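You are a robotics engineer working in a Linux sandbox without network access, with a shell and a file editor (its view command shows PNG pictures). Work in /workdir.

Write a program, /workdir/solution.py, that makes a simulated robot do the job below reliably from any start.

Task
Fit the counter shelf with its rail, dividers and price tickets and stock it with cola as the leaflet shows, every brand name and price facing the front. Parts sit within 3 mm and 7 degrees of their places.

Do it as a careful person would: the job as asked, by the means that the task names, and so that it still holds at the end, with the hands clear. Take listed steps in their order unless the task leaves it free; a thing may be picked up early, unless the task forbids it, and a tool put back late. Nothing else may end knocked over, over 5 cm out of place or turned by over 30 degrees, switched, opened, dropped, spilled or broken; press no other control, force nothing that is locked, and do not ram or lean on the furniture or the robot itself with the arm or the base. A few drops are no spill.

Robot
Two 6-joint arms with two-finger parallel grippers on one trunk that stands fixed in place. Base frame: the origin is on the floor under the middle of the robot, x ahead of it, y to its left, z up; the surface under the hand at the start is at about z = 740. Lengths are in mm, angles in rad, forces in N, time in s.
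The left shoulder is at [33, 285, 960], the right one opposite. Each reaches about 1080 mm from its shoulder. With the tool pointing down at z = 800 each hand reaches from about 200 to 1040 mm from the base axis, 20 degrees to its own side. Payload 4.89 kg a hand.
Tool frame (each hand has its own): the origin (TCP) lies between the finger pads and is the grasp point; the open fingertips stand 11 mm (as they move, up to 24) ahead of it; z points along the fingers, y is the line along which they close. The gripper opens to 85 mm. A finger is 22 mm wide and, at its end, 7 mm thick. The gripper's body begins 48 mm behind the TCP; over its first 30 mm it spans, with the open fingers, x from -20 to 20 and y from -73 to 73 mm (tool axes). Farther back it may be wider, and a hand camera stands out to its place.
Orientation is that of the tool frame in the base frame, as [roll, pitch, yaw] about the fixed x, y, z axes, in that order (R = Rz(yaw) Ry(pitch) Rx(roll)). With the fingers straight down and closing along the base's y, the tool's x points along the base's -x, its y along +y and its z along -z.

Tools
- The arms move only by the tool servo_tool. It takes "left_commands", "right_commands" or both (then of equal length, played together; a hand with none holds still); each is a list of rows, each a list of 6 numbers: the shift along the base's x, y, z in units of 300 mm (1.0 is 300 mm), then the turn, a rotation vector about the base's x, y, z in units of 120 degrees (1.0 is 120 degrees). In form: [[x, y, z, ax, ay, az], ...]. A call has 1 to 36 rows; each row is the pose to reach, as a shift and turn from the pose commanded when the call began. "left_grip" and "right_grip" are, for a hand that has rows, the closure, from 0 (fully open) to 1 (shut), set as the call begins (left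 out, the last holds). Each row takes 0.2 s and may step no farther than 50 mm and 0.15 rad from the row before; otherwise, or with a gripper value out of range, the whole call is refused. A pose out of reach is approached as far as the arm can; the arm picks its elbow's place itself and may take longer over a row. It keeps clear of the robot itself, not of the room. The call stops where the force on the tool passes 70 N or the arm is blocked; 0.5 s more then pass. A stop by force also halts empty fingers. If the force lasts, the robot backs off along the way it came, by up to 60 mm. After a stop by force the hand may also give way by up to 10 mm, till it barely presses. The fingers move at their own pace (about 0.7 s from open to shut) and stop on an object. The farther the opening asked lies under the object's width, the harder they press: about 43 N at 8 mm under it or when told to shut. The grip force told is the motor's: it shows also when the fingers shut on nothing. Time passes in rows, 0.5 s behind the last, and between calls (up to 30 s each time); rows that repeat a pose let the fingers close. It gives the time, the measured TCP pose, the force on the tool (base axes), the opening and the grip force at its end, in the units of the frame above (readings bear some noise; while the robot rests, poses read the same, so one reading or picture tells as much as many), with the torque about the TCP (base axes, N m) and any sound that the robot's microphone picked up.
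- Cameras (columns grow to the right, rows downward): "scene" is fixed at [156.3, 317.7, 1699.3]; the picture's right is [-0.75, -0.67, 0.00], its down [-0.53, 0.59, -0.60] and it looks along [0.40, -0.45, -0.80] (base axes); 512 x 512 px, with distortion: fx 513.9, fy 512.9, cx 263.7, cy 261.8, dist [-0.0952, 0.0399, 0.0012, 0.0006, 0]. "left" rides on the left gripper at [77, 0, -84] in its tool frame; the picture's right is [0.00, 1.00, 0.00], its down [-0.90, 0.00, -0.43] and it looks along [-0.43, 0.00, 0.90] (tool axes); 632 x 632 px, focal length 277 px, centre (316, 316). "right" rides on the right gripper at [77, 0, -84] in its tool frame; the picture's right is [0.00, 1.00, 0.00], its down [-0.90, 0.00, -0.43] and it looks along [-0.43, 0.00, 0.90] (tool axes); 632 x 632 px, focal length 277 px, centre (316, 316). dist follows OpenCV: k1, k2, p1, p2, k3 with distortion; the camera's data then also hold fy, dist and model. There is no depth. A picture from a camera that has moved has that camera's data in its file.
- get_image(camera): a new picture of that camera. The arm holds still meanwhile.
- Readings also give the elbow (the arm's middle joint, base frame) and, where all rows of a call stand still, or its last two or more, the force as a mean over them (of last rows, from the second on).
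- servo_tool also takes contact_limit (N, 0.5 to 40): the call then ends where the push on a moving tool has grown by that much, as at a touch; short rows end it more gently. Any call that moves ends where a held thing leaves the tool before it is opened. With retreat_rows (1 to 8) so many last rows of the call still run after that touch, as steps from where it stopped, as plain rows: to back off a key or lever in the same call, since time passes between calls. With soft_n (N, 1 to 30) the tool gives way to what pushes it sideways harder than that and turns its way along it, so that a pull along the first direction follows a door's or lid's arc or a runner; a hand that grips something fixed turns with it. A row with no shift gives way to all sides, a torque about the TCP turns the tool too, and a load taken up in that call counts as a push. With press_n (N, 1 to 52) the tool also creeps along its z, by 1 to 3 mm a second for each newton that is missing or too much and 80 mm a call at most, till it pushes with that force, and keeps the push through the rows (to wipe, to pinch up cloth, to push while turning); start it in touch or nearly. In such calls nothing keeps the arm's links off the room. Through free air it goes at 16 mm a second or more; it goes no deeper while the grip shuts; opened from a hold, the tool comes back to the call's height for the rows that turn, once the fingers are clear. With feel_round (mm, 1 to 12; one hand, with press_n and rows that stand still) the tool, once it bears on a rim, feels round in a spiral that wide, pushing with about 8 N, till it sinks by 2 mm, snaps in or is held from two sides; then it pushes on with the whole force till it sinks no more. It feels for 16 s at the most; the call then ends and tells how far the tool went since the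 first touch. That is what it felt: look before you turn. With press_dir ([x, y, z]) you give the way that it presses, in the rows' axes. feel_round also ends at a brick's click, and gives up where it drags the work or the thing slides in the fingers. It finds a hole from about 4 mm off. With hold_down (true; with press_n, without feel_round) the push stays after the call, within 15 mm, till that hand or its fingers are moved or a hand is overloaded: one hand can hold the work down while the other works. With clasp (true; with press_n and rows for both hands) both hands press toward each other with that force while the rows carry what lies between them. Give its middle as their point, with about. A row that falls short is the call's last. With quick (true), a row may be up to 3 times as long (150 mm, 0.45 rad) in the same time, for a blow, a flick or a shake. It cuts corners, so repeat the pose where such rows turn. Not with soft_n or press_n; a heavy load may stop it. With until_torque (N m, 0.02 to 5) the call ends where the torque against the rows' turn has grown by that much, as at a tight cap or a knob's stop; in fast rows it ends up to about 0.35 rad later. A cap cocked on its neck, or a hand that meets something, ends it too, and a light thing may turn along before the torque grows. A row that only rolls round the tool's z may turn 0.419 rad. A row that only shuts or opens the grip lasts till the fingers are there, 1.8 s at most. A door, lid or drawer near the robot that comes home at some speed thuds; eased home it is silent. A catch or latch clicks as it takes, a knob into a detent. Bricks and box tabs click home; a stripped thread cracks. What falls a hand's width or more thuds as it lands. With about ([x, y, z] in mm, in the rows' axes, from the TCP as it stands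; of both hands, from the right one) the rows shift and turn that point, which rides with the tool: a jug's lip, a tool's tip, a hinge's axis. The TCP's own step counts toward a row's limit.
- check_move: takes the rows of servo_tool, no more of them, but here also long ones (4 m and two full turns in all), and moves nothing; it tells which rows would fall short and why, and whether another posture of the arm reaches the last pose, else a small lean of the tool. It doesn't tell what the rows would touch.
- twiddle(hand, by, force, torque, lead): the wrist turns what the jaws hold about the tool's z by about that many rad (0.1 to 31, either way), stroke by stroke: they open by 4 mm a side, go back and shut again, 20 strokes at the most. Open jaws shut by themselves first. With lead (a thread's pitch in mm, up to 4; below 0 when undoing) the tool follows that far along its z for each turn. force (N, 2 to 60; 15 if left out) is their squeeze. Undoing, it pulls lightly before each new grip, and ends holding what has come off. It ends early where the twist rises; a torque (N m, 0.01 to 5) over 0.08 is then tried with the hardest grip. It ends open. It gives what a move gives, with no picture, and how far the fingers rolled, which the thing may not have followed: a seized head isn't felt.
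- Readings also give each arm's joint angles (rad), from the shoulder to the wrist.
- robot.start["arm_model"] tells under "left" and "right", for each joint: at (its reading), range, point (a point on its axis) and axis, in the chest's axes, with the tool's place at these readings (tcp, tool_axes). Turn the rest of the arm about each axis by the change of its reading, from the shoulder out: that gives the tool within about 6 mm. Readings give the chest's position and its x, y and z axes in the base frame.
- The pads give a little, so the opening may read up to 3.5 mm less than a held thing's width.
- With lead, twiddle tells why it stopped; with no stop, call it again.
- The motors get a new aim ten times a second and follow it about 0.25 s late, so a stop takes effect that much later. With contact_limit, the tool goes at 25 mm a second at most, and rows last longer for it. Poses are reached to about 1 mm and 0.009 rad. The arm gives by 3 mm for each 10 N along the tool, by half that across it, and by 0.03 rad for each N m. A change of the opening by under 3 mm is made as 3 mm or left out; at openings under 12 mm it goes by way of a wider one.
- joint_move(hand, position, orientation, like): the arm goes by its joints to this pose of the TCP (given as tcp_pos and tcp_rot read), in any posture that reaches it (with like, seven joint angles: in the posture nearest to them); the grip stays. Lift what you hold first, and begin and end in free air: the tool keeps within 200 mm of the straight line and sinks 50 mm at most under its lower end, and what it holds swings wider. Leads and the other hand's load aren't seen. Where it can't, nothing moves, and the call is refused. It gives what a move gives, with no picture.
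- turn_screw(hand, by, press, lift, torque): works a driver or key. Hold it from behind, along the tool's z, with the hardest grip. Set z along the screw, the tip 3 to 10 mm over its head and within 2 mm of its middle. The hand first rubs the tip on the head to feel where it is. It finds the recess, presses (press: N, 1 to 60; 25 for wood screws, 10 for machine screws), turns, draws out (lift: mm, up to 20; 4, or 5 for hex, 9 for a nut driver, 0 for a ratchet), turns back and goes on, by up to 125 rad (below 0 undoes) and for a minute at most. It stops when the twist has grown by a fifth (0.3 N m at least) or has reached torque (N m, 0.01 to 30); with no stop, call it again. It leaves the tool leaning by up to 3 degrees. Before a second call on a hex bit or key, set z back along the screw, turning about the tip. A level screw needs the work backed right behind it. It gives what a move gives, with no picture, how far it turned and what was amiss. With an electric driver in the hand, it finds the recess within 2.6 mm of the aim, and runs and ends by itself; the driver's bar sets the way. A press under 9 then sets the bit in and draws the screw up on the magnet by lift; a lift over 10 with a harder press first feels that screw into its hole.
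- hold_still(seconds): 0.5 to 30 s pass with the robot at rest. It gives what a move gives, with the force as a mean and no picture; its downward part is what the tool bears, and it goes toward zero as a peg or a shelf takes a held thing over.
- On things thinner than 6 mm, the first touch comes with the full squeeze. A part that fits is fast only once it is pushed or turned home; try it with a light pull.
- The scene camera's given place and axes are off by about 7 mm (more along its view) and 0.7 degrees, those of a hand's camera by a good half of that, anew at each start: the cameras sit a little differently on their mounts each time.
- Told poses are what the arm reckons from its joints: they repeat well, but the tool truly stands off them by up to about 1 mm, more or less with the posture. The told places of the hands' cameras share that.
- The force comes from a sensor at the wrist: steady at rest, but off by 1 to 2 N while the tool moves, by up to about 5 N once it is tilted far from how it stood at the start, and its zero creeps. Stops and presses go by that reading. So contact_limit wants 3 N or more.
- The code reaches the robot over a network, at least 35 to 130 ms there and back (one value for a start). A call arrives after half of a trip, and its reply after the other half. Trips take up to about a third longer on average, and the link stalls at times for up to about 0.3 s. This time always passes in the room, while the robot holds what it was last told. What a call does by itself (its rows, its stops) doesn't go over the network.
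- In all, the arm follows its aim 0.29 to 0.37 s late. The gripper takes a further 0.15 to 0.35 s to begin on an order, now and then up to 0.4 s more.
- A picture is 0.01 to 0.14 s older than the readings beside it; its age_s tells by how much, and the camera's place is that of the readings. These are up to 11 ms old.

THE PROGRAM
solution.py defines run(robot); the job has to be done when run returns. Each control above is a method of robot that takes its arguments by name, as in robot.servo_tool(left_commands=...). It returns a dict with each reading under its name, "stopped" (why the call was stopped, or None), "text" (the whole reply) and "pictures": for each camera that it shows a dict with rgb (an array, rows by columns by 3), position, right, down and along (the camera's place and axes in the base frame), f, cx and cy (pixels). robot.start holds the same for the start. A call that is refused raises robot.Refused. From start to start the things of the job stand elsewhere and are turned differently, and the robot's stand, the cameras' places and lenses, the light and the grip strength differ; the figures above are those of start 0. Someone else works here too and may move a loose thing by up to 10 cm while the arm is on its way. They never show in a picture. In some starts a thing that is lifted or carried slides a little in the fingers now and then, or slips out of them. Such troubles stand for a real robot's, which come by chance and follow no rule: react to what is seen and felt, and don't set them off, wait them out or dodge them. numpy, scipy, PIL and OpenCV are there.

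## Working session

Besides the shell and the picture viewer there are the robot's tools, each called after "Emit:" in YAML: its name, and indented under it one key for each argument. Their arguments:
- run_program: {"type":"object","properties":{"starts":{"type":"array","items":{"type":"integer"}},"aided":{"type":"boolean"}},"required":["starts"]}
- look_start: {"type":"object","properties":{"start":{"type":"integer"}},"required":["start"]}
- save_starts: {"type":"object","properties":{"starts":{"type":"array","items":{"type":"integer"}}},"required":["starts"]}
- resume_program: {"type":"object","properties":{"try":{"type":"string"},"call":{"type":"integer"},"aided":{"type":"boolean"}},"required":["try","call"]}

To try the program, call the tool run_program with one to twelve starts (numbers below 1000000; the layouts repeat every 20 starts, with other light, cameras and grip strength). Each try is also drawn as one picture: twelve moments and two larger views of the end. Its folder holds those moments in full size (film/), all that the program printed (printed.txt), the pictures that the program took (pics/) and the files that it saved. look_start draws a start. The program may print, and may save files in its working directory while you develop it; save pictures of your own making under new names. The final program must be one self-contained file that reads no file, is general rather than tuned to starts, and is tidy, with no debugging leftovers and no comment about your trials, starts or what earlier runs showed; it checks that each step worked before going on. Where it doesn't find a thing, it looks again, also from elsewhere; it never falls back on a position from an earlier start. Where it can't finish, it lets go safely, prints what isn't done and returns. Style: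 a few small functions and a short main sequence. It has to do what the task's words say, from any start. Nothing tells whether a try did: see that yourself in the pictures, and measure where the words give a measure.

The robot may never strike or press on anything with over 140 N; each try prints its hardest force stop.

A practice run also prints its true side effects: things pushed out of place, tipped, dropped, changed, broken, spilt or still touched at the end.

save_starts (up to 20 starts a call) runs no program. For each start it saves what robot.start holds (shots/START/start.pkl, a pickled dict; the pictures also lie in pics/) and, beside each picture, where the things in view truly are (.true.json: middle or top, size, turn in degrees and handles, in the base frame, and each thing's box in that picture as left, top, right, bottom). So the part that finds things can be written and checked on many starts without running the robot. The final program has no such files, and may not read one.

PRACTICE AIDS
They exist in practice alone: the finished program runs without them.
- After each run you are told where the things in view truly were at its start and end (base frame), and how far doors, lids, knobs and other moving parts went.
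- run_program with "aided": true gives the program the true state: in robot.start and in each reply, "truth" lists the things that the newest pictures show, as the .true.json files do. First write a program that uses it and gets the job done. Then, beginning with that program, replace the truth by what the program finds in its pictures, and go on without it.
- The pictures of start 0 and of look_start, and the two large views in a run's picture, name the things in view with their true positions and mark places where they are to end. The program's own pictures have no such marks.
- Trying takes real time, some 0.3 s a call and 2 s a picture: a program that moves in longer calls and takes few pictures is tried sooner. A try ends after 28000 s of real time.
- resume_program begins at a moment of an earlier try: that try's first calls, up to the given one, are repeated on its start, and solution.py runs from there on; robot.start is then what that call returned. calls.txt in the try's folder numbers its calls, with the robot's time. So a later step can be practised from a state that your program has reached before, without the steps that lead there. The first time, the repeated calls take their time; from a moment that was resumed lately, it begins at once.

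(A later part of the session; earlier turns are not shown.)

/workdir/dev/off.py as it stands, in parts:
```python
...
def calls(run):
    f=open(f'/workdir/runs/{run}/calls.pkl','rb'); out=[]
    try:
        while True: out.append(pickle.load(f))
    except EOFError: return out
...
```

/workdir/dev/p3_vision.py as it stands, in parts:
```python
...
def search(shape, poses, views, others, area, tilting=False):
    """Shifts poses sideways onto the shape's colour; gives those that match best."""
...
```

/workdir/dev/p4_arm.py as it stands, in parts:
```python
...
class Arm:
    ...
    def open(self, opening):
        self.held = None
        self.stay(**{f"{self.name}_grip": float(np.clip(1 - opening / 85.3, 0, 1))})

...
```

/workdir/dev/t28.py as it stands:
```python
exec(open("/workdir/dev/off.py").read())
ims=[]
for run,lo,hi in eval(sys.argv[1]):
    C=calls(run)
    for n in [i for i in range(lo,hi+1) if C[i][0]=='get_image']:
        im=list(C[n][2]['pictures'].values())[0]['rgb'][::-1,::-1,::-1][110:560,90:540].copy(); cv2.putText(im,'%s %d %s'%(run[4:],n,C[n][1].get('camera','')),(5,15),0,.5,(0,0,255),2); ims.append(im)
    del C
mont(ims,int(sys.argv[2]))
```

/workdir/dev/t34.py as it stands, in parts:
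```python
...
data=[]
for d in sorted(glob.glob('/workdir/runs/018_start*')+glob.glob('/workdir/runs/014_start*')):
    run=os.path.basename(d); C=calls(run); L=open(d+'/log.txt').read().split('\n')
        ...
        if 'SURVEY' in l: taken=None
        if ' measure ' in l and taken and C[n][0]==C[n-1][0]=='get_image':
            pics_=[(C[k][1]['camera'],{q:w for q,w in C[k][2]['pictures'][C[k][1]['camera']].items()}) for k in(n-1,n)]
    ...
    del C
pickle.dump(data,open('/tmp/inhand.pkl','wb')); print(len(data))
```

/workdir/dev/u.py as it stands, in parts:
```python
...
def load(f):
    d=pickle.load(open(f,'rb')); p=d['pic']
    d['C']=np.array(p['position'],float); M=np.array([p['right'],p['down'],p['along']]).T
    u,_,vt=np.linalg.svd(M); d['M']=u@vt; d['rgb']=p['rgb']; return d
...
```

```bash
cd /workdir; cat > dev/t42.py <<'E'
import re,glob,sys,numpy as np
np.set_printoptions(suppress=True,precision=1,linewidth=200)
V=lambda s:np.array(list(map(float,s.split())))
def err(l):
    m=re.search(r'ERR \[(.*?)\] yaw (\S+)',l); return np.r_[V(m[1]),float(m[2])] if m else np.full(4,np.nan)
pos=lambda l:V(re.search(r'\[([-\d. ]+)\] r\[',l)[1])
rot=lambda l:V(re.search(r'\] r\[([-\d. ]+)\]',l)[1])
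rows=[]
for d in sorted(sum((glob.glob(f'/workdir/runs/{n}_start*') for n in sys.argv[2:]),[])):
    L=open(d+'/log.txt').read().split('\n')
    for i,l in enumerate(L):
        if ' taken ' in l and i+5<len(L) and all(k in x for k,x in zip(['measure','shelf','line_up','shelf','measure'],L[i+1:])):
            name=L[i+1].split()[4]; hand=re.search(r"\('(\w)",L[i-1]); hand=hand[1] if hand else '?'
            sh=pos(L[i+4])-err(L[i+4])[:3]; true=pos(L[i+5])-err(L[i+5])[:3]-sh
            g=min([np.array([x,y]) for x in(50.5,-9.5) for y in(43,-43,129,-129)],key=lambda g:np.linalg.norm(g-true[:2]))
            lu=V(re.search(r'-> \[(.*?)\]',L[i+3])[1])
            yaw=rot(L[i+5])[2]-err(L[i+5])[3]
            rows.append((d[-2:],name,hand,g,err(l)[[0,1,3]],err(L[i+1])[[0,1,3]],err(L[i+2])[:2],-lu[:2],np.r_[true[:2]-g,yaw],(err(L[i+5])-err(L[i+4]))[[0,1,3]]))
for name in('bottle','can'):
    R=[r for r in rows if r[1]==name]
    if name==sys.argv[1]:
        for r in R: print(r[0],r[2],'%3d %3d'%tuple(r[3]),*['%s%s'%(k,' '.join('%4.1f'%v for v in x)) for k,x in zip(['take','| hand','| shelf','| lu','| TRUE','| chk'],r[4:])])
    A=np.array([np.concatenate(r[4:]) for r in R]); print(name,len(A),'\n',np.nanmean(A,0),'\n',np.nanstd(A,0))
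E
python dev/t42.py bottle 020
```

```text
21 l  50  43 take-0.5 -0.1  0.8 | hand 0.7 -0.0 -1.0 | shelf 0.3  0.2 | lu 0.2  0.5 | TRUE-1.5  2.0  1.0 | chk 1.0  0.2  1.0
21 r  50  43 take 0.9  0.3  0.0 | hand 0.7 -0.3 -2.9 | shelf 0.2  0.0 | lu-0.1  0.6 | TRUE-0.5  1.0  3.0 | chk 0.3  0.0  0.0
21 l  50 129 take 1.4  0.6 -1.1 | hand 1.1 -0.7 -2.1 | shelf 0.2 -0.1 | lu 0.7 -0.2 | TRUE-0.5  2.0  2.0 | chk 0.6  0.2  0.0
21 r  50 129 take 0.4  0.5 -0.0 | hand 1.1 -0.4 -0.0 | shelf 0.2  0.3 | lu-0.3 -0.3 | TRUE-0.5  1.0  0.0 | chk 0.6  0.3  0.0
21 l  -9  43 take-0.1  1.0  0.1 | hand 1.0 -0.7 -4.5 | shelf 0.1  0.4 | lu-0.2  0.4 | TRUE-1.5  1.0  4.0 | chk 1.1  0.4  0.0
21 l  -9 129 take 0.3  1.2 -1.0 | hand 0.9 -0.8 -1.8 | shelf 0.3  0.1 | lu 0.0  0.4 | TRUE-1.5  2.0  2.0 | chk 1.3  0.2 -1.0
21 l  -9 129 take 1.3 -0.6 -1.0 | hand 0.1 -0.8 -2.8 | shelf 0.2  0.3 | lu 0.2  0.3 | TRUE-0.5  2.0  2.0 | chk 0.6 -0.3  0.0
23 l  50  43 take-0.7 -0.1 -0.5 | hand-0.6 -0.8 -0.7 | shelf-0.3 -0.2 | lu-0.3  0.2 | TRUE 0.5  0.0  1.0 | chk-0.5  0.1  1.0
23 l  50 129 take-0.6 -0.1 -1.2 | hand-1.7 -0.6 -1.5 | shelf-0.1  0.1 | lu 0.1  0.3 | TRUE 1.5  0.0  1.0 | chk 0.0  0.0  0.0
23 l  -9  43 take 0.3 -0.4 -2.0 | hand 0.4 -0.0 -0.8 | shelf-0.1 -0.2 | lu 0.5 -0.2 | TRUE 1.5  0.0  4.0 | chk-0.3 -0.7  0.0
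23 l  -9 129 take 0.5 -0.2 -1.6 | hand-0.5 -0.5  0.3 | shelf 0.5 -0.0 | lu-0.4  0.5 | TRUE 1.5  0.0  0.0 | chk-0.6 -0.3  0.0
25 l  50  43 take 1.2  0.9 -0.7 | hand 1.1 -0.6 -3.7 | shelf 0.4  0.3 | lu-0.3  0.3 | TRUE-1.5  2.0  3.0 | chk 0.7  0.0  1.0
25 r  50  43 take 0.6 -0.1 -0.0 | hand-1.1 -0.4  0.0 | shelf 0.4 -0.2 | lu-0.1 -0.0 | TRUE 3.5  0.0  0.0 | chk-0.1 -0.6  0.0
25 r  50  43 take 0.0  1.3 -0.0 | hand 0.2 -0.1 -1.1 | shelf 0.5 -0.4 | lu-0.1  0.2 | TRUE 0.5  0.0  2.0 | chk 0.0  0.5  0.0
25 l  50 129 take-0.4  0.1 -0.0 | hand 0.8  0.0 -0.5 | shelf 0.4  0.2 | lu-0.3 -0.6 | TRUE-0.5  0.0  0.0 | chk 0.3  0.5  1.0
25 l  -9  43 take 0.1  0.3  1.1 | hand 0.9 -1.0 -2.4 | shelf 0.4  0.3 | lu 0.2  0.1 | TRUE 0.5  2.0  2.0 | chk 0.6 -0.7  1.0
25 l  -9 129 take 1.1  0.1  0.5 | hand 0.7  0.1  0.6 | shelf 0.6  0.1 | lu 0.1  0.3 | TRUE 0.5  0.0 -1.0 | chk 0.5  0.1 -1.0
26 l  50  43 take-0.2 -0.1 -1.0 | hand-0.2 -0.2 -1.7 | shelf-0.3  0.2 | lu-0.4  0.6 | TRUE 0.5  1.0  2.0 | chk 0.1  0.0  0.0
26 l  50 129 take-0.3 -0.5 -1.4 | hand-0.6 -1.1 -3.6 | shelf-0.1  0.0 | lu 0.4 -0.5 | TRUE-0.5  1.0  4.0 | chk-0.3 -0.5  0.0
26 l  -9  43 take-0.9 -0.3 -1.7 | hand-1.0 -0.0 -1.6 | shelf 0.2  0.2 | lu 0.2 -0.0 | TRUE 0.5  0.0  2.0 | chk 0.1  0.2  0.0
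26 l  -9 129 take 0.1  0.4 -2.3 | hand-0.6 -0.9 -3.4 | shelf-0.0  0.2 | lu-0.4  0.2 | TRUE 0.5  2.0  3.0 | chk-0.4 -0.6  0.0
29 l  50  43 take 0.4  0.3  0.5 | hand 0.7 -0.3  0.1 | shelf 0.2  0.5 | lu-0.2 -0.4 | TRUE-1.5  0.0  0.0 | chk 0.0 -0.1  1.0
29 l  50 129 take 0.6 -0.2 -0.2 | hand 0.5  0.1  0.5 | shelf 0.3  0.6 | lu 0.7 -0.4 | TRUE-0.5  0.0  0.0 | chk 0.2 -0.0  1.0
29 r  -9  43 take-0.6  1.1  0.7 | hand 0.6  1.2  2.9 | shelf 0.0 -0.6 | lu-0.4  0.1 | TRUE-1.5 -3.0 -3.0 | chk 0.5  0.4  1.0
29 l  -9  43 take 0.3 -0.0 -0.1 | hand-0.3  0.3  0.1 | shelf 0.2  0.5 | lu 0.5  0.1 | TRUE 0.5  0.0  0.0 | chk 0.1  0.2  1.0
29 l  -9 129 take 0.6  0.0  2.0 | hand-1.2  0.9  3.1 | shelf 0.1  0.4 | lu-0.7 -0.3 | TRUE 1.5 -2.0 -3.0 | chk-0.2 -0.5  0.0
29 r  -9 129 take 0.4  0.2 -1.0 | hand 1.0  1.3  2.0 | shelf-0.0 -0.2 | lu 0.3  0.2 | TRUE-0.5 -2.0 -2.0 | chk 0.8  0.1 -1.0
30 l  50  43 take 0.0 -0.2 -0.4 | hand-0.5  0.9 -1.7 | shelf-0.2  0.7 | lu-0.4 -0.1 | TRUE-0.5 -1.0  2.0 | chk-0.4 -0.7 -1.0
30 l  50 129 take 0.4  0.6 -3.2 | hand-0.1  0.5 -0.0 | shelf 0.0  0.8 | lu-0.2 -0.3 | TRUE 0.5  1.0  1.0 | chk-0.7 -0.5  0.0
30 l  -9  43 take 0.4  0.2 -1.3 | hand 0.0  1.2  0.1 | shelf 0.0  0.9 | lu 0.1  0.2 | TRUE 0.5  0.0  0.0 | chk 0.1 -0.6 -1.0
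30 l  -9 129 take-0.1 -0.5 -0.2 | hand-0.3  0.6 -2.0 | shelf 0.1  0.9 | lu 0.0 -0.6 | TRUE 0.5  0.0  2.0 | chk 0.0 -0.8  0.0
31 l  50  43 take 1.0 -0.5 -0.7 | hand 1.5  0.1 -1.0 | shelf 0.5 -0.7 | lu-0.4 -0.3 | TRUE-0.5 -1.0  1.0 | chk-0.4  0.5  0.0
31 l  50 129 take 0.5 -0.1 -0.7 | hand 0.6 -0.0 -0.8 | shelf 0.3 -0.8 | lu-0.0 -0.4 | TRUE-0.5 -2.0  1.0 | chk 0.6  0.5  0.0
31 l  -9  43 take 1.0 -0.7 -1.8 | hand 0.1  0.4  1.7 | shelf 0.2 -0.5 | lu-0.4  0.3 | TRUE-0.5 -1.0 -1.0 | chk-0.2 -0.3  0.0
31 l  -9 129 take-0.2 -1.0 -0.3 | hand 0.4 -0.6  0.9 | shelf 0.3 -0.8 | lu-0.3  0.4 | TRUE-0.5 -1.0 -1.0 | chk-0.2  0.1  1.0
32 l  50  43 take 0.5  0.2 -0.0 | hand 0.4 -0.4 -4.4 | shelf 0.6  0.6 | lu 0.1 -0.2 | TRUE 0.5  1.0  4.0 | chk 0.3 -0.6 -2.0
32 l  50 129 take 0.0  0.2 -1.2 | hand 0.2  0.8 -1.5 | shelf 0.4  0.8 | lu-0.2  0.3 | TRUE-0.5  1.0  1.0 | chk 0.5  0.1 -2.0
32 l  -9  43 take 0.5  0.8 -0.8 | hand-0.6 -0.8 -2.5 | shelf 0.4  0.3 | lu 0.9  0.3 | TRUE 1.5  2.0  3.0 | chk 0.3 -0.5 -2.0
32 r  -9  43 take 1.2  0.8 -1.0 | hand 1.1 -0.0  1.4 | shelf 0.7  0.5 | lu 0.1 -0.3 | TRUE-0.5  0.0 -1.0 | chk 0.5  0.1  1.0
32 l  -9 129 take 0.4 -0.5 -0.4 | hand 1.1 -0.6 -4.7 | shelf 0.9  0.8 | lu 0.4 -0.1 | TRUE 0.5  1.0  5.0 | chk 0.3 -0.2 -2.0
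33 l  50  43 take-0.2  0.8  1.1 | hand-0.9  0.3 -0.9 | shelf-0.3  1.1 | lu-0.6 -0.2 | TRUE 0.5  0.0  1.0 | chk 0.2  0.7  4.0
33 r  50  43 take-0.0  0.3  4.0 | hand-0.2  1.3 -1.9 | shelf-0.5  0.9 | lu 0.1  0.0 | TRUE 0.5  0.0  1.0 | chk-0.4  0.4  0.0
33 l  50 129 take-0.7  1.1 -0.7 | hand-0.9  1.0 -0.8 | shelf-0.5  1.2 | lu 0.4 -0.2 | TRUE 0.5  0.0  0.0 | chk-0.1  0.3  3.0
33 l  -9  43 take-0.0 -0.0 -0.4 | hand-0.2  0.9 -0.9 | shelf-0.5  1.2 | lu-0.1  0.2 | TRUE 0.5  0.0  1.0 | chk-0.1  0.2  2.0
33 l  -9 129 take 0.2  0.2 -2.1 | hand-0.5 -0.2 -1.0 | shelf-0.2  1.1 | lu 0.3  0.1 | TRUE 1.5  1.0  1.0 | chk-0.1  0.4  1.0
34 r  50  43 take 0.6  0.0 -0.6 | hand 0.2 -0.6  0.8 | shelf 0.1 -0.4 | lu 0.1 -0.3 | TRUE 0.5  0.0 -1.0 | chk-0.4  0.1  0.0
34 l  50 129 take-0.3 -0.5 -1.0 | hand 0.1 -0.2 -1.9 | shelf-0.2 -0.2 | lu 0.3 -0.5 | TRUE 1.5  0.0  2.0 | chk 0.2 -0.5 -2.0
34 l  -9  43 take-0.1  0.0 -3.1 | hand-0.5 -0.1 -0.3 | shelf-0.0 -0.3 | lu-0.3 -0.5 | TRUE 1.5 -1.0  0.0 | chk 0.2  0.3  0.0
34 l  -9 129 take 0.2  0.2 -1.2 | hand-0.3  0.1 -0.9 | shelf 0.3 -0.1 | lu-0.3  0.1 | TRUE-0.5  1.0  1.0 | chk 0.3 -0.2 -1.0
35 l  50  43 take 0.8 -1.0  0.9 | hand 1.1 -0.3 -2.8 | shelf 0.9 -0.4 | lu 0.2 -0.3 | TRUE-0.5 -1.0  3.0 | chk 0.2  0.3 -1.0
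35 l  50 129 take 0.3 -0.1 -0.8 | hand 0.3 -0.4 -3.8 | shelf 0.7 -0.1 | lu 0.4  0.2 | TRUE 0.5  1.0  4.0 | chk 0.1 -0.7 -1.0
35 l  -9  43 take-0.6  0.1 -0.7 | hand 1.8 -0.9 -5.1 | shelf 1.1  0.0 | lu 0.1  0.5 | TRUE-1.5  0.0  5.0 | chk 0.2 -0.8 -2.0
35 l  -9 129 take 0.1 -0.4 -0.8 | hand 0.8 -0.1 -3.9 | shelf 0.8  0.0 | lu-0.3  0.1 | TRUE-0.5  0.0  4.0 | chk-0.3 -0.2 -1.0
36 l  50  43 take-0.8  1.0  0.4 | hand 0.8 -0.7 -2.2 | shelf 0.3 -0.4 | lu-0.0 -0.3 | TRUE-0.5 -1.0  2.0 | chk 1.1  0.2 -1.0
36 l  50 129 take-0.2 -1.2 -0.7 | hand 0.5 -0.4  1.3 | shelf 0.6 -0.3 | lu 0.3  0.1 | TRUE 0.5  1.0 -1.0 | chk 0.6  0.2  0.0
36 l  -9  43 take 1.0 -0.6 -2.4 | hand 0.7 -1.1 -4.0 | shelf 0.5 -0.2 | lu-0.0  0.5 | TRUE 0.5  2.0  4.0 | chk 0.6  0.0 -1.0
36 r  -9  43 take 0.9  0.0 -0.0 | hand-0.7 -0.4 -0.2 | shelf 0.3 -0.2 | lu-0.1  0.0 | TRUE 1.5  0.0  0.0 | chk 0.1  0.1  0.0
36 l  -9 129 take 0.7 -0.1 -0.6 | hand 1.7 -1.2 -4.9 | shelf 0.6 -0.6 | lu 0.6  0.0 | TRUE 0.5  0.0  4.0 | chk 0.9 -0.4 -1.0
bottle 58 
 [ 0.2  0.1 -0.5  0.2 -0.1 -1.3  0.2  0.2  0.   0.   0.1  0.3  1.3  0.2 -0.1 -0.1] 
 [0.6 0.6 1.2 0.8 0.6 1.9 0.4 0.5 0.3 0.3 1.  1.1 1.9 0.4 0.4 1.2]
can 48 
 [ 0.1  0.1 -0.5  0.6  0.2 -0.1  0.3  0.  -0.1 -0.  -0.4 -0.   0.2  0.3  0.1  0.1] 
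 [0.7 0.7 0.7 0.5 0.6 1.2 0.4 0.5 0.3 0.3 0.7 0.8 1.2 0.3 0.4 0.9]
```

```bash
cd /workdir/dev; cp /tmp/inhand.pkl /tmp/inhand18.pkl; sed -e "s#glob.glob('/workdir/runs/018_start\*')+glob.glob('/workdir/runs/014_start\*')#glob.glob('/workdir/runs/020_start*')#; s#/tmp/inhand.pkl#/tmp/inhand20.pkl#" t34.py > t43.py; python - <<'E'
s=open('/workdir/dev/t43.py').read()
s=s.replace("        if ' measure ' in l and taken","        if ' line_up ' in l and taken and item: item['lined']=read(n)\n        if ' measure ' in l and taken")
open('/workdir/dev/t43.py','w').write(s)
E
time python t43.py; free -g | head -2
```

```text
179
               total        used        free      shared  buff/cache   available
Mem:               3           0           0           0           2           3
real	0m5.850s
user	0m5.879s
sys	0m2.247s
```

```bash
cd /workdir/dev; grep -n "" t28.py | head; python t28.py "[('020_start36',545,615)]" 6; grep -n -E 'slipped|SURVEY' ../runs/020_start36/log.txt | cut -c1-120
```

```text
1:exec(open("/workdir/dev/off.py").read())
2:ims=[]
3:for run,lo,hi in eval(sys.argv[1]):
4:    C=calls(run)
5:    for n in [i for i in range(lo,hi+1) if C[i][0]=='get_image']:
6:        im=list(C[n][2]['pictures'].values())[0]['rgb'][::-1,::-1,::-1][110:560,90:540].copy(); cv2.putText(im,'%s %d %s'%(run[4:],n,C[n][1].get('camera','')),(5,15),0,.5,(0,0,255),2); ims.append(im)
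7:    del C
8:mont(ims,int(sys.argv[2]))
1:[5 9s 7s] SURVEY
17:[44 77s 372s] SURVEYED [727.5  -0.6 740. ] r[ 0.  0. -0.]  ['[-1.4  0.3  3. ] r[0.3 0.2 0.3]', '[ 3.3  0.3 -0.1] r[-0
106:[356 752s 1276s] SURVEY
122:[395 818s 1372s] SURVEYED [727.5  -0.4 740. ] r[ 0.  0. -0.]  ['[-1.4  0.3  3. ] r[0.3 0.2 0.3]', '[ 3.3  0.3 -0.1] 
152:[491 1010s 1589s] TROUBLE the yellow ticket slipped out support 0.36
153:[500 1025s 1601s] SURVEY
177:[539 1090s 1703s] SURVEYED [727.4  -0.5 740. ] r[ 0.  0. -0.]  ['[-1.4  0.3  3. ] r[0.3 0.2 0.3]', '[ 3.3  0.3 -0.1]
191:[565 1166s 1763s] SURVEY
208:[604 1232s 1846s] SURVEYED [727.5  -0.5 740. ] r[ 0.  0. -0.]  ['[-1.4  0.3  3. ] r[0.3 0.2 0.3]', '[ 3.3  0.3 -0.1]
222:[630 1298s 1896s] SURVEY
238:[669 1364s 1970s] SURVEYED [727.5  -0.6 740. ] r[ 0.  0. -0.]  ['[-1.4  0.3  3. ] r[0.3 0.2 0.3]', '[ 3.3  0.3 -0.1]
252:[695 1425s 2016s] SURVEY
273:[734 1491s 2111s] SURVEYED [727.5  -0.5 740. ] r[ 0.  0. -0.]  ['[-1.4  0.3  3. ] r[0.3 0.2 0.3]', '[ 3.3  0.3 -0.1]
279:[762 1578s 2172s] SURVEY
295:[801 1644s 2246s] SURVEYED [727.5  -0.5 740. ] r[ 0.  0. -0.]  ['[-1.4  0.3  3. ] r[0.3 0.2 0.3]', '[ 3.3  0.3 -0.1]
301:[830 1725s 2303s] SURVEY
317:[869 1793s 2375s] SURVEYED [727.4  -0.6 740. ] r[ 0.  0. -0.]  ['[-1.4  0.3  3. ] r[0.3 0.2 0.3]', '[ 3.3  0.3 -0.1]
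336:[942 1948s 2513s] SURVEY
352:[981 2014s 2585s] SURVEYED [727.5  -0.6 740. ] r[ 0.  0. -0.]  ['[-1.4  0.3  3. ] r[0.3 0.2 0.3]', '[ 3.3  0.3 -0.1]
```

View /workdir/pics/a.png

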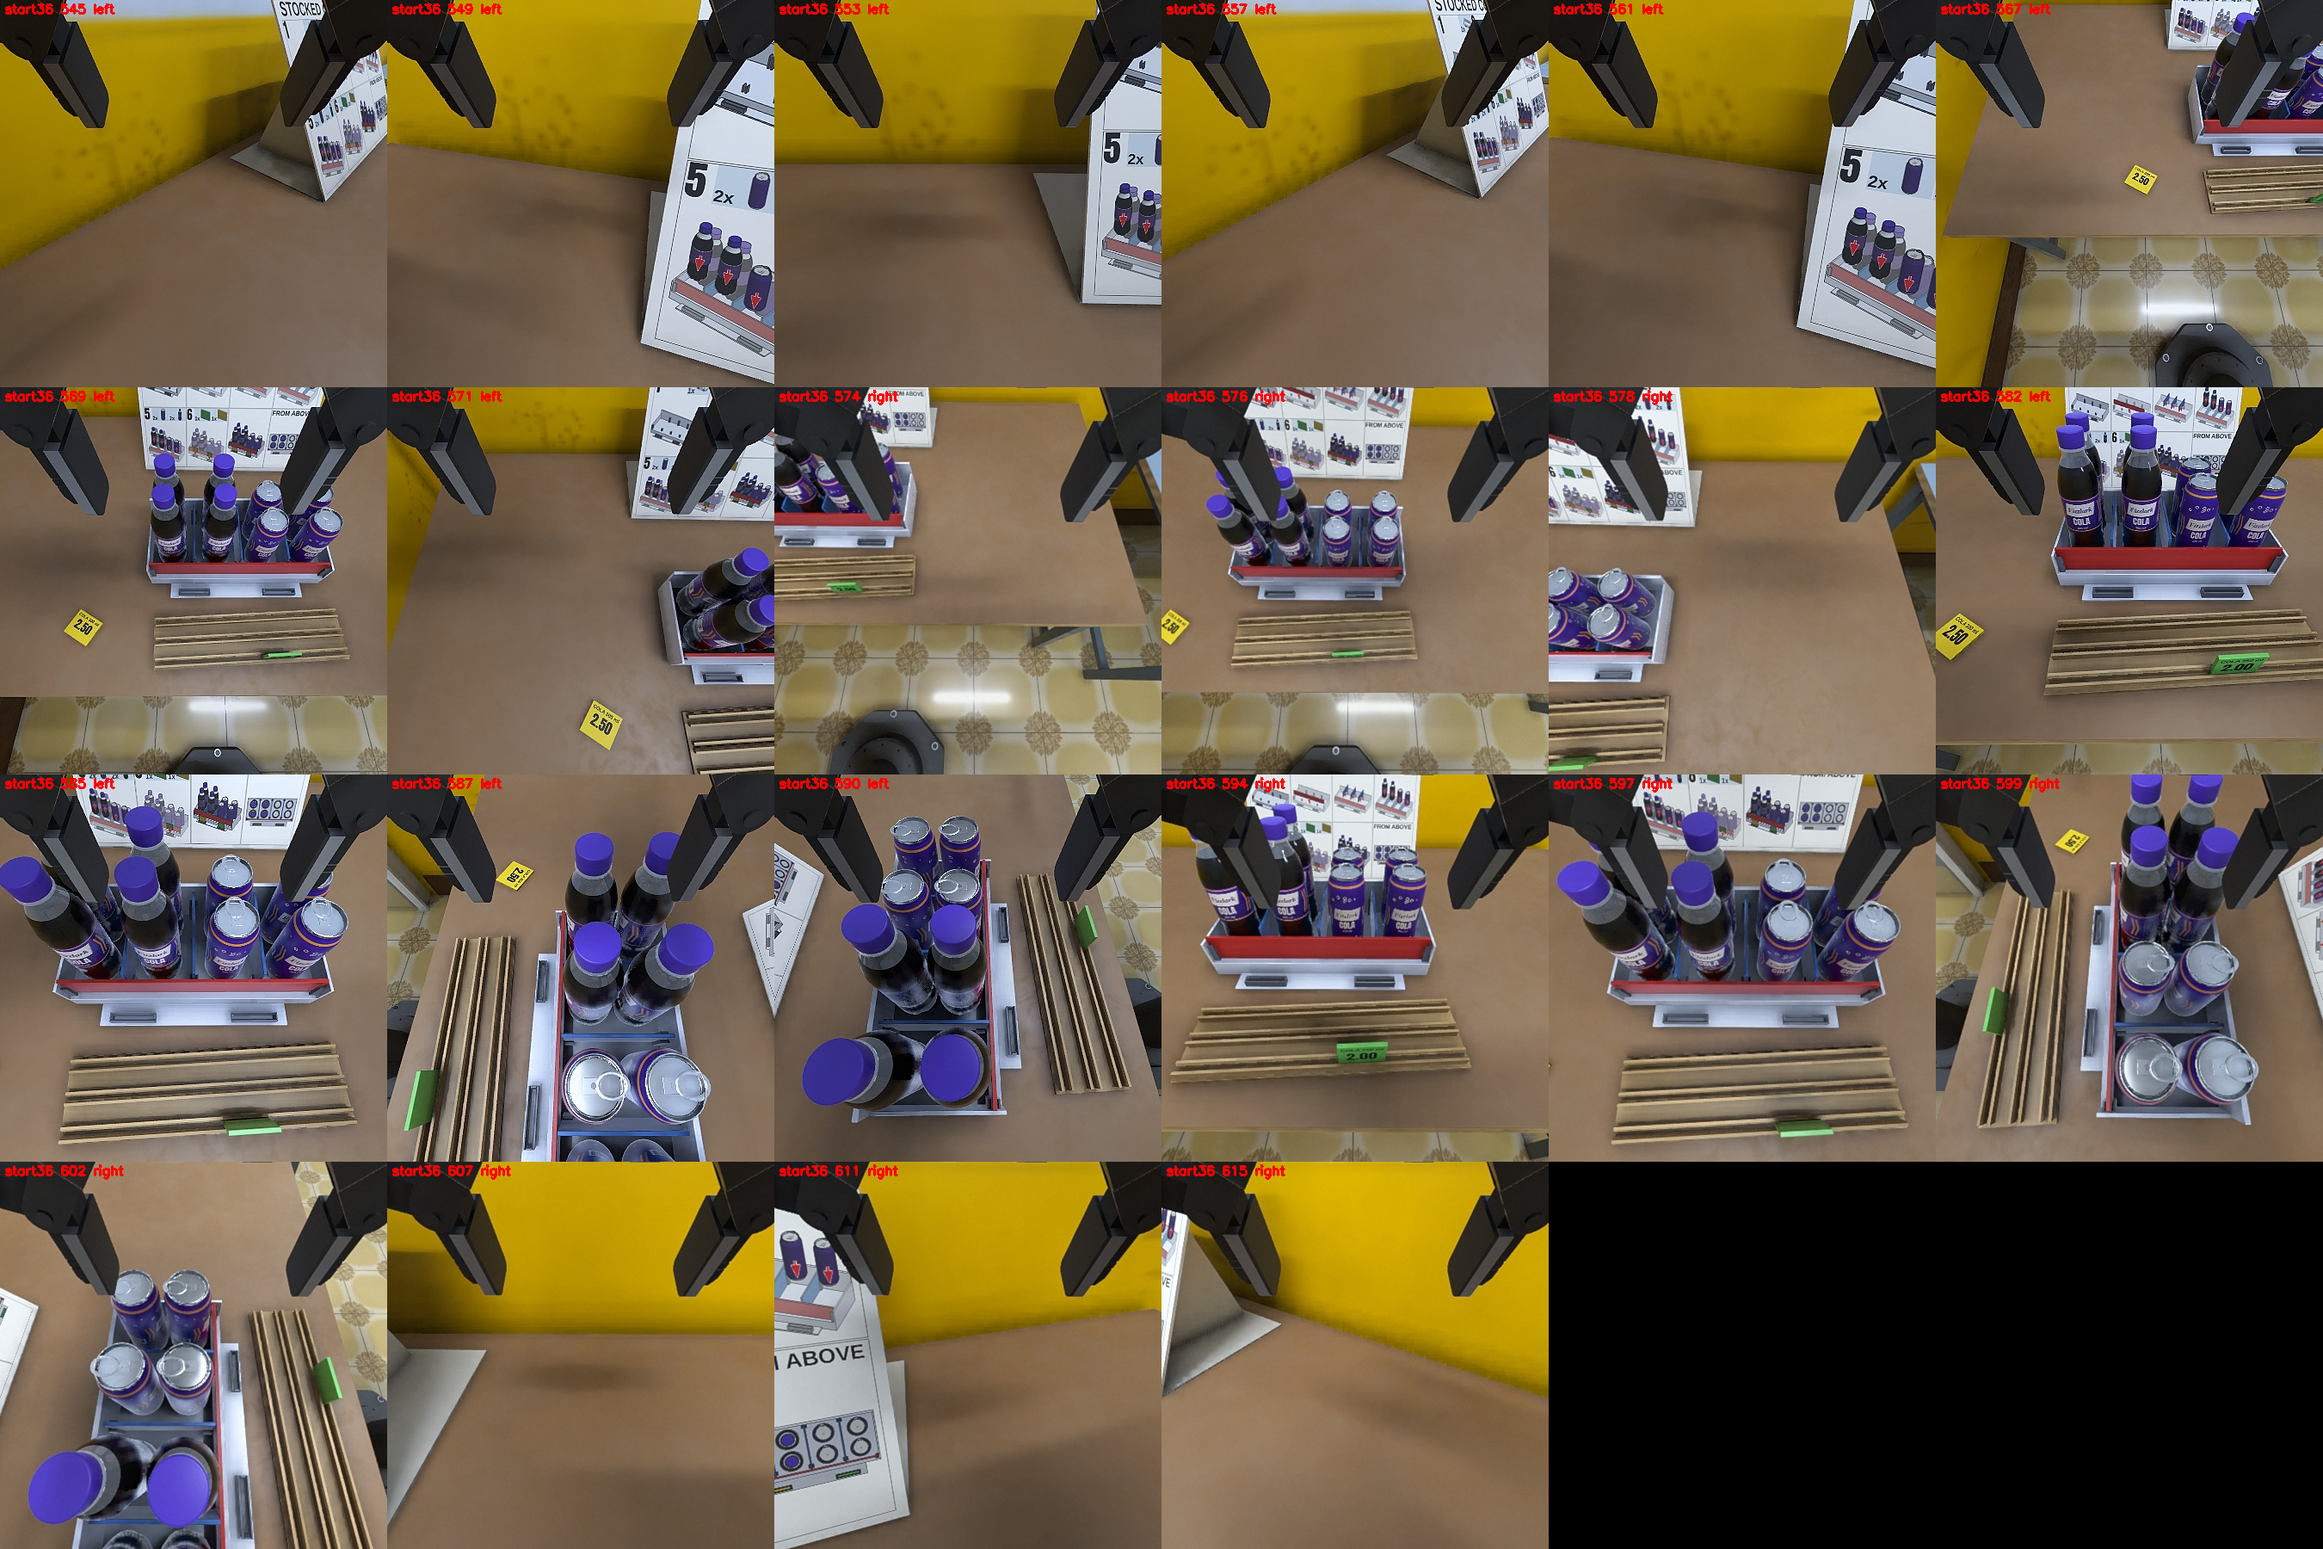

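```bash
cd /workdir; sed -n 167,178p runs/020_start36/log.txt | cut -c1-200; cat dev/t30.py
```

```text
[539 1090s 1689s]   measure yellow ticket 0.21 [1207.   340.   772.5] r[-80.4 -61.3 -80.4] [0.3, 0.29, 0.21, 0.2, 0.14] lead 0 14 ERR [628.   37.   30.5] yaw -165.4 tilt 90.0/90
[539 1090s 1690s]   measure yellow ticket 0.19 [1233.9  325.5  750.5] r[-80.2 -61.5 -80.2] [0.33, 0.15, 0.19, 0.18, 0.17] lead 0 14 ERR [654.9  22.5   8.5] yaw -165.0 tilt 90.0/90
[539 1090s 1691s]   measure yellow ticket 0.19 [1219.  -316.6  750.5] r[ 14.2 -89.2  14.2] [0.18, 0.2, 0.16, 0.19, 0.18] lead 0 14 ERR [ 640.  -619.6    8.5] yaw 32.2 tilt 90.0/90
[539 1090s 1692s]   measure yellow ticket 0.23 [1235.8 -356.1  742.5] r[-47.  -80.8 -47. ] [0.22, 0.2, 0.15, 0.23, 0.16] lead 0 14 ERR [ 656.8 -659.1    0.5] yaw -116.6 tilt 90.0/90
[539 1090s 1693s]   measure yellow ticket 0.35 [1217. -329.  758.] r[  5.3 129.4  52.6] [0.21, 0.35, 0.06, 0.09, 0.07] lead 0 14 ERR [ 638. -632.   16.] yaw -171.8 tilt 120.9/90
[539 1090s 1694s]   measure yellow ticket 0.21 [1219.9 -356.4  768. ] r[  -9.4  122.7 -122.7] [0.28, 0.31, 0.11, 0.21, 0.11] lead 0 14 ERR [ 640.9 -659.4   26. ] yaw -141.2 tilt 90.0/90
[539 1090s 1701s]   measure yellow ticket 0.38 [1201.5  317.9  759. ] r[  66.8   42.5 -144.6] [0.38, 0.15, 0.07, 0.09, 0.07] lead 0 14 ERR [622.5  14.9  17. ] yaw -147.8 tilt 56.9/90
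[539 1090s 1702s]   measure yellow ticket 0.24 [1221.  -333.2  765. ] r[  0.1 180.    0. ] [0.29, 0.36, 0.24, 0.21, 0.21] lead 0 14 ERR [ 642.  -636.2   23. ] yaw -150.1 tilt 180.0/90
[539 1090s 1703s]   measure yellow ticket 0.40 [1188.   311.8  775.4] r[-18.5 -63.9 -10.8] [0.4, 0.27, 0.06, 0.07, 0.08] lead 0 14 ERR [609.    8.8  33.4] yaw 31.6 tilt 66.4/90
[539 1090s 1703s]   leaflet [995.7   4.2 740. ] r[ 0.   0.  -1.2] 0.88
[539 1090s 1703s] SURVEYED [727.4  -0.5 740. ] r[ 0.  0. -0.]  ['[-1.4  0.3  3. ] r[0.3 0.2 0.3]', '[ 3.3  0.3 -0.1] r[-0.1 -0.2 -0.3]'] 14 things [0.26, 0.21, 0.19, 0.03, 0.38, 0.6, 0.17, 0.43, 0.53,
[539 1090s 1703s] EXAMINE yellow ticket
exec(open("/workdir/dev/ev.py").read())
def scene(run,lo,hi,fallen_kind):
    C,c=state(run,None); mounts(run,c); ns=[i for i,x in enumerate(C) if x[0]=='get_image']
    first=[next(i for i in ns if C[i][1]['camera']==h) for h in('left','right')]
    V=[v for v in views_of(C,c,first+[i for i in ns if lo<=i<=hi]) if v.n>=lo]
    w=world(int(run.split('start')[1])); c.shelf,c.rack,c.area,c.field=w.shelf,w.rack,w.area,w.field; T={}
    for i in ns:
        if lo<=i<=hi:
            for t in C[i][2]['truth']: T[t['name'],tuple(np.round(np.array(t['centre'])/8))]=t
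    odd=[]
    for t in T.values():
        k=kind(t)
        if k in KD and t['tilt']<3:
            if all(length(origin(u.pose)-t['centre'])>12 for u in c.things): c.things.append(Thing(KD[k].shape,tpose(t),KD[k])); c.things[-1].front_known=True
        elif k in KD: odd.append(t)
    find_leaflet(c,V); _P.truth=odd or _P.truth
    for a in c.arms: a.pose=a.aim=a.rest; a.opening=85
    return c,V,odd
if __name__=='__main__':
  print({k:len(v.grasps.pose) for k,v in KD.items()})
  for run,lo,hi,k in [('016_start6',56,100,'divider'),('016_start9',56,100,'divider')]:
    c,V,odd=scene(run,lo,hi,k); print(odd[0]); find_missing(c,KD[k],V,[]); th=c.things[-1]
    t=time.time(); print(plan(c,th,hand_over_poses(th),0,c.arms) is not None,[s.round() for s in drags(c,th)[:6]],time.time()-t)
    print(show(c.shelf.pose),show(c.rack.pose),len(th.shape.skin))
```

```bash
cd /workdir; python - <<'E'
import pickle,cv2,numpy as np,glob
ims=[]
for n in range(20):
    s=pickle.load(open(f'shots/{n}/start.pkl','rb')); im=cv2.resize(s['pictures']['scene']['rgb'],(200,200),interpolation=cv2.INTER_AREA)[...,::-1].copy(); cv2.putText(im,str(n),(3,15),0,.6,(0,0,255),2); ims.append(im)
for n in (21,23,25,26,29,30,31,32,33,34,35,36):
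    s=pickle.load(open(f'runs/020_start{n}/calls.pkl','rb'))[2]; im=cv2.resize(s['pictures']['scene']['rgb'],(200,200),interpolation=cv2.INTER_AREA)[...,::-1].copy(); cv2.putText(im,str(n),(3,15),0,.6,(0,0,255),2); ims.append(im)
cv2.imwrite('pics/a.png',np.vstack([np.hstack(ims[i:i+8]) for i in range(0,32,8)]))
E
```

```text
(no output)
```

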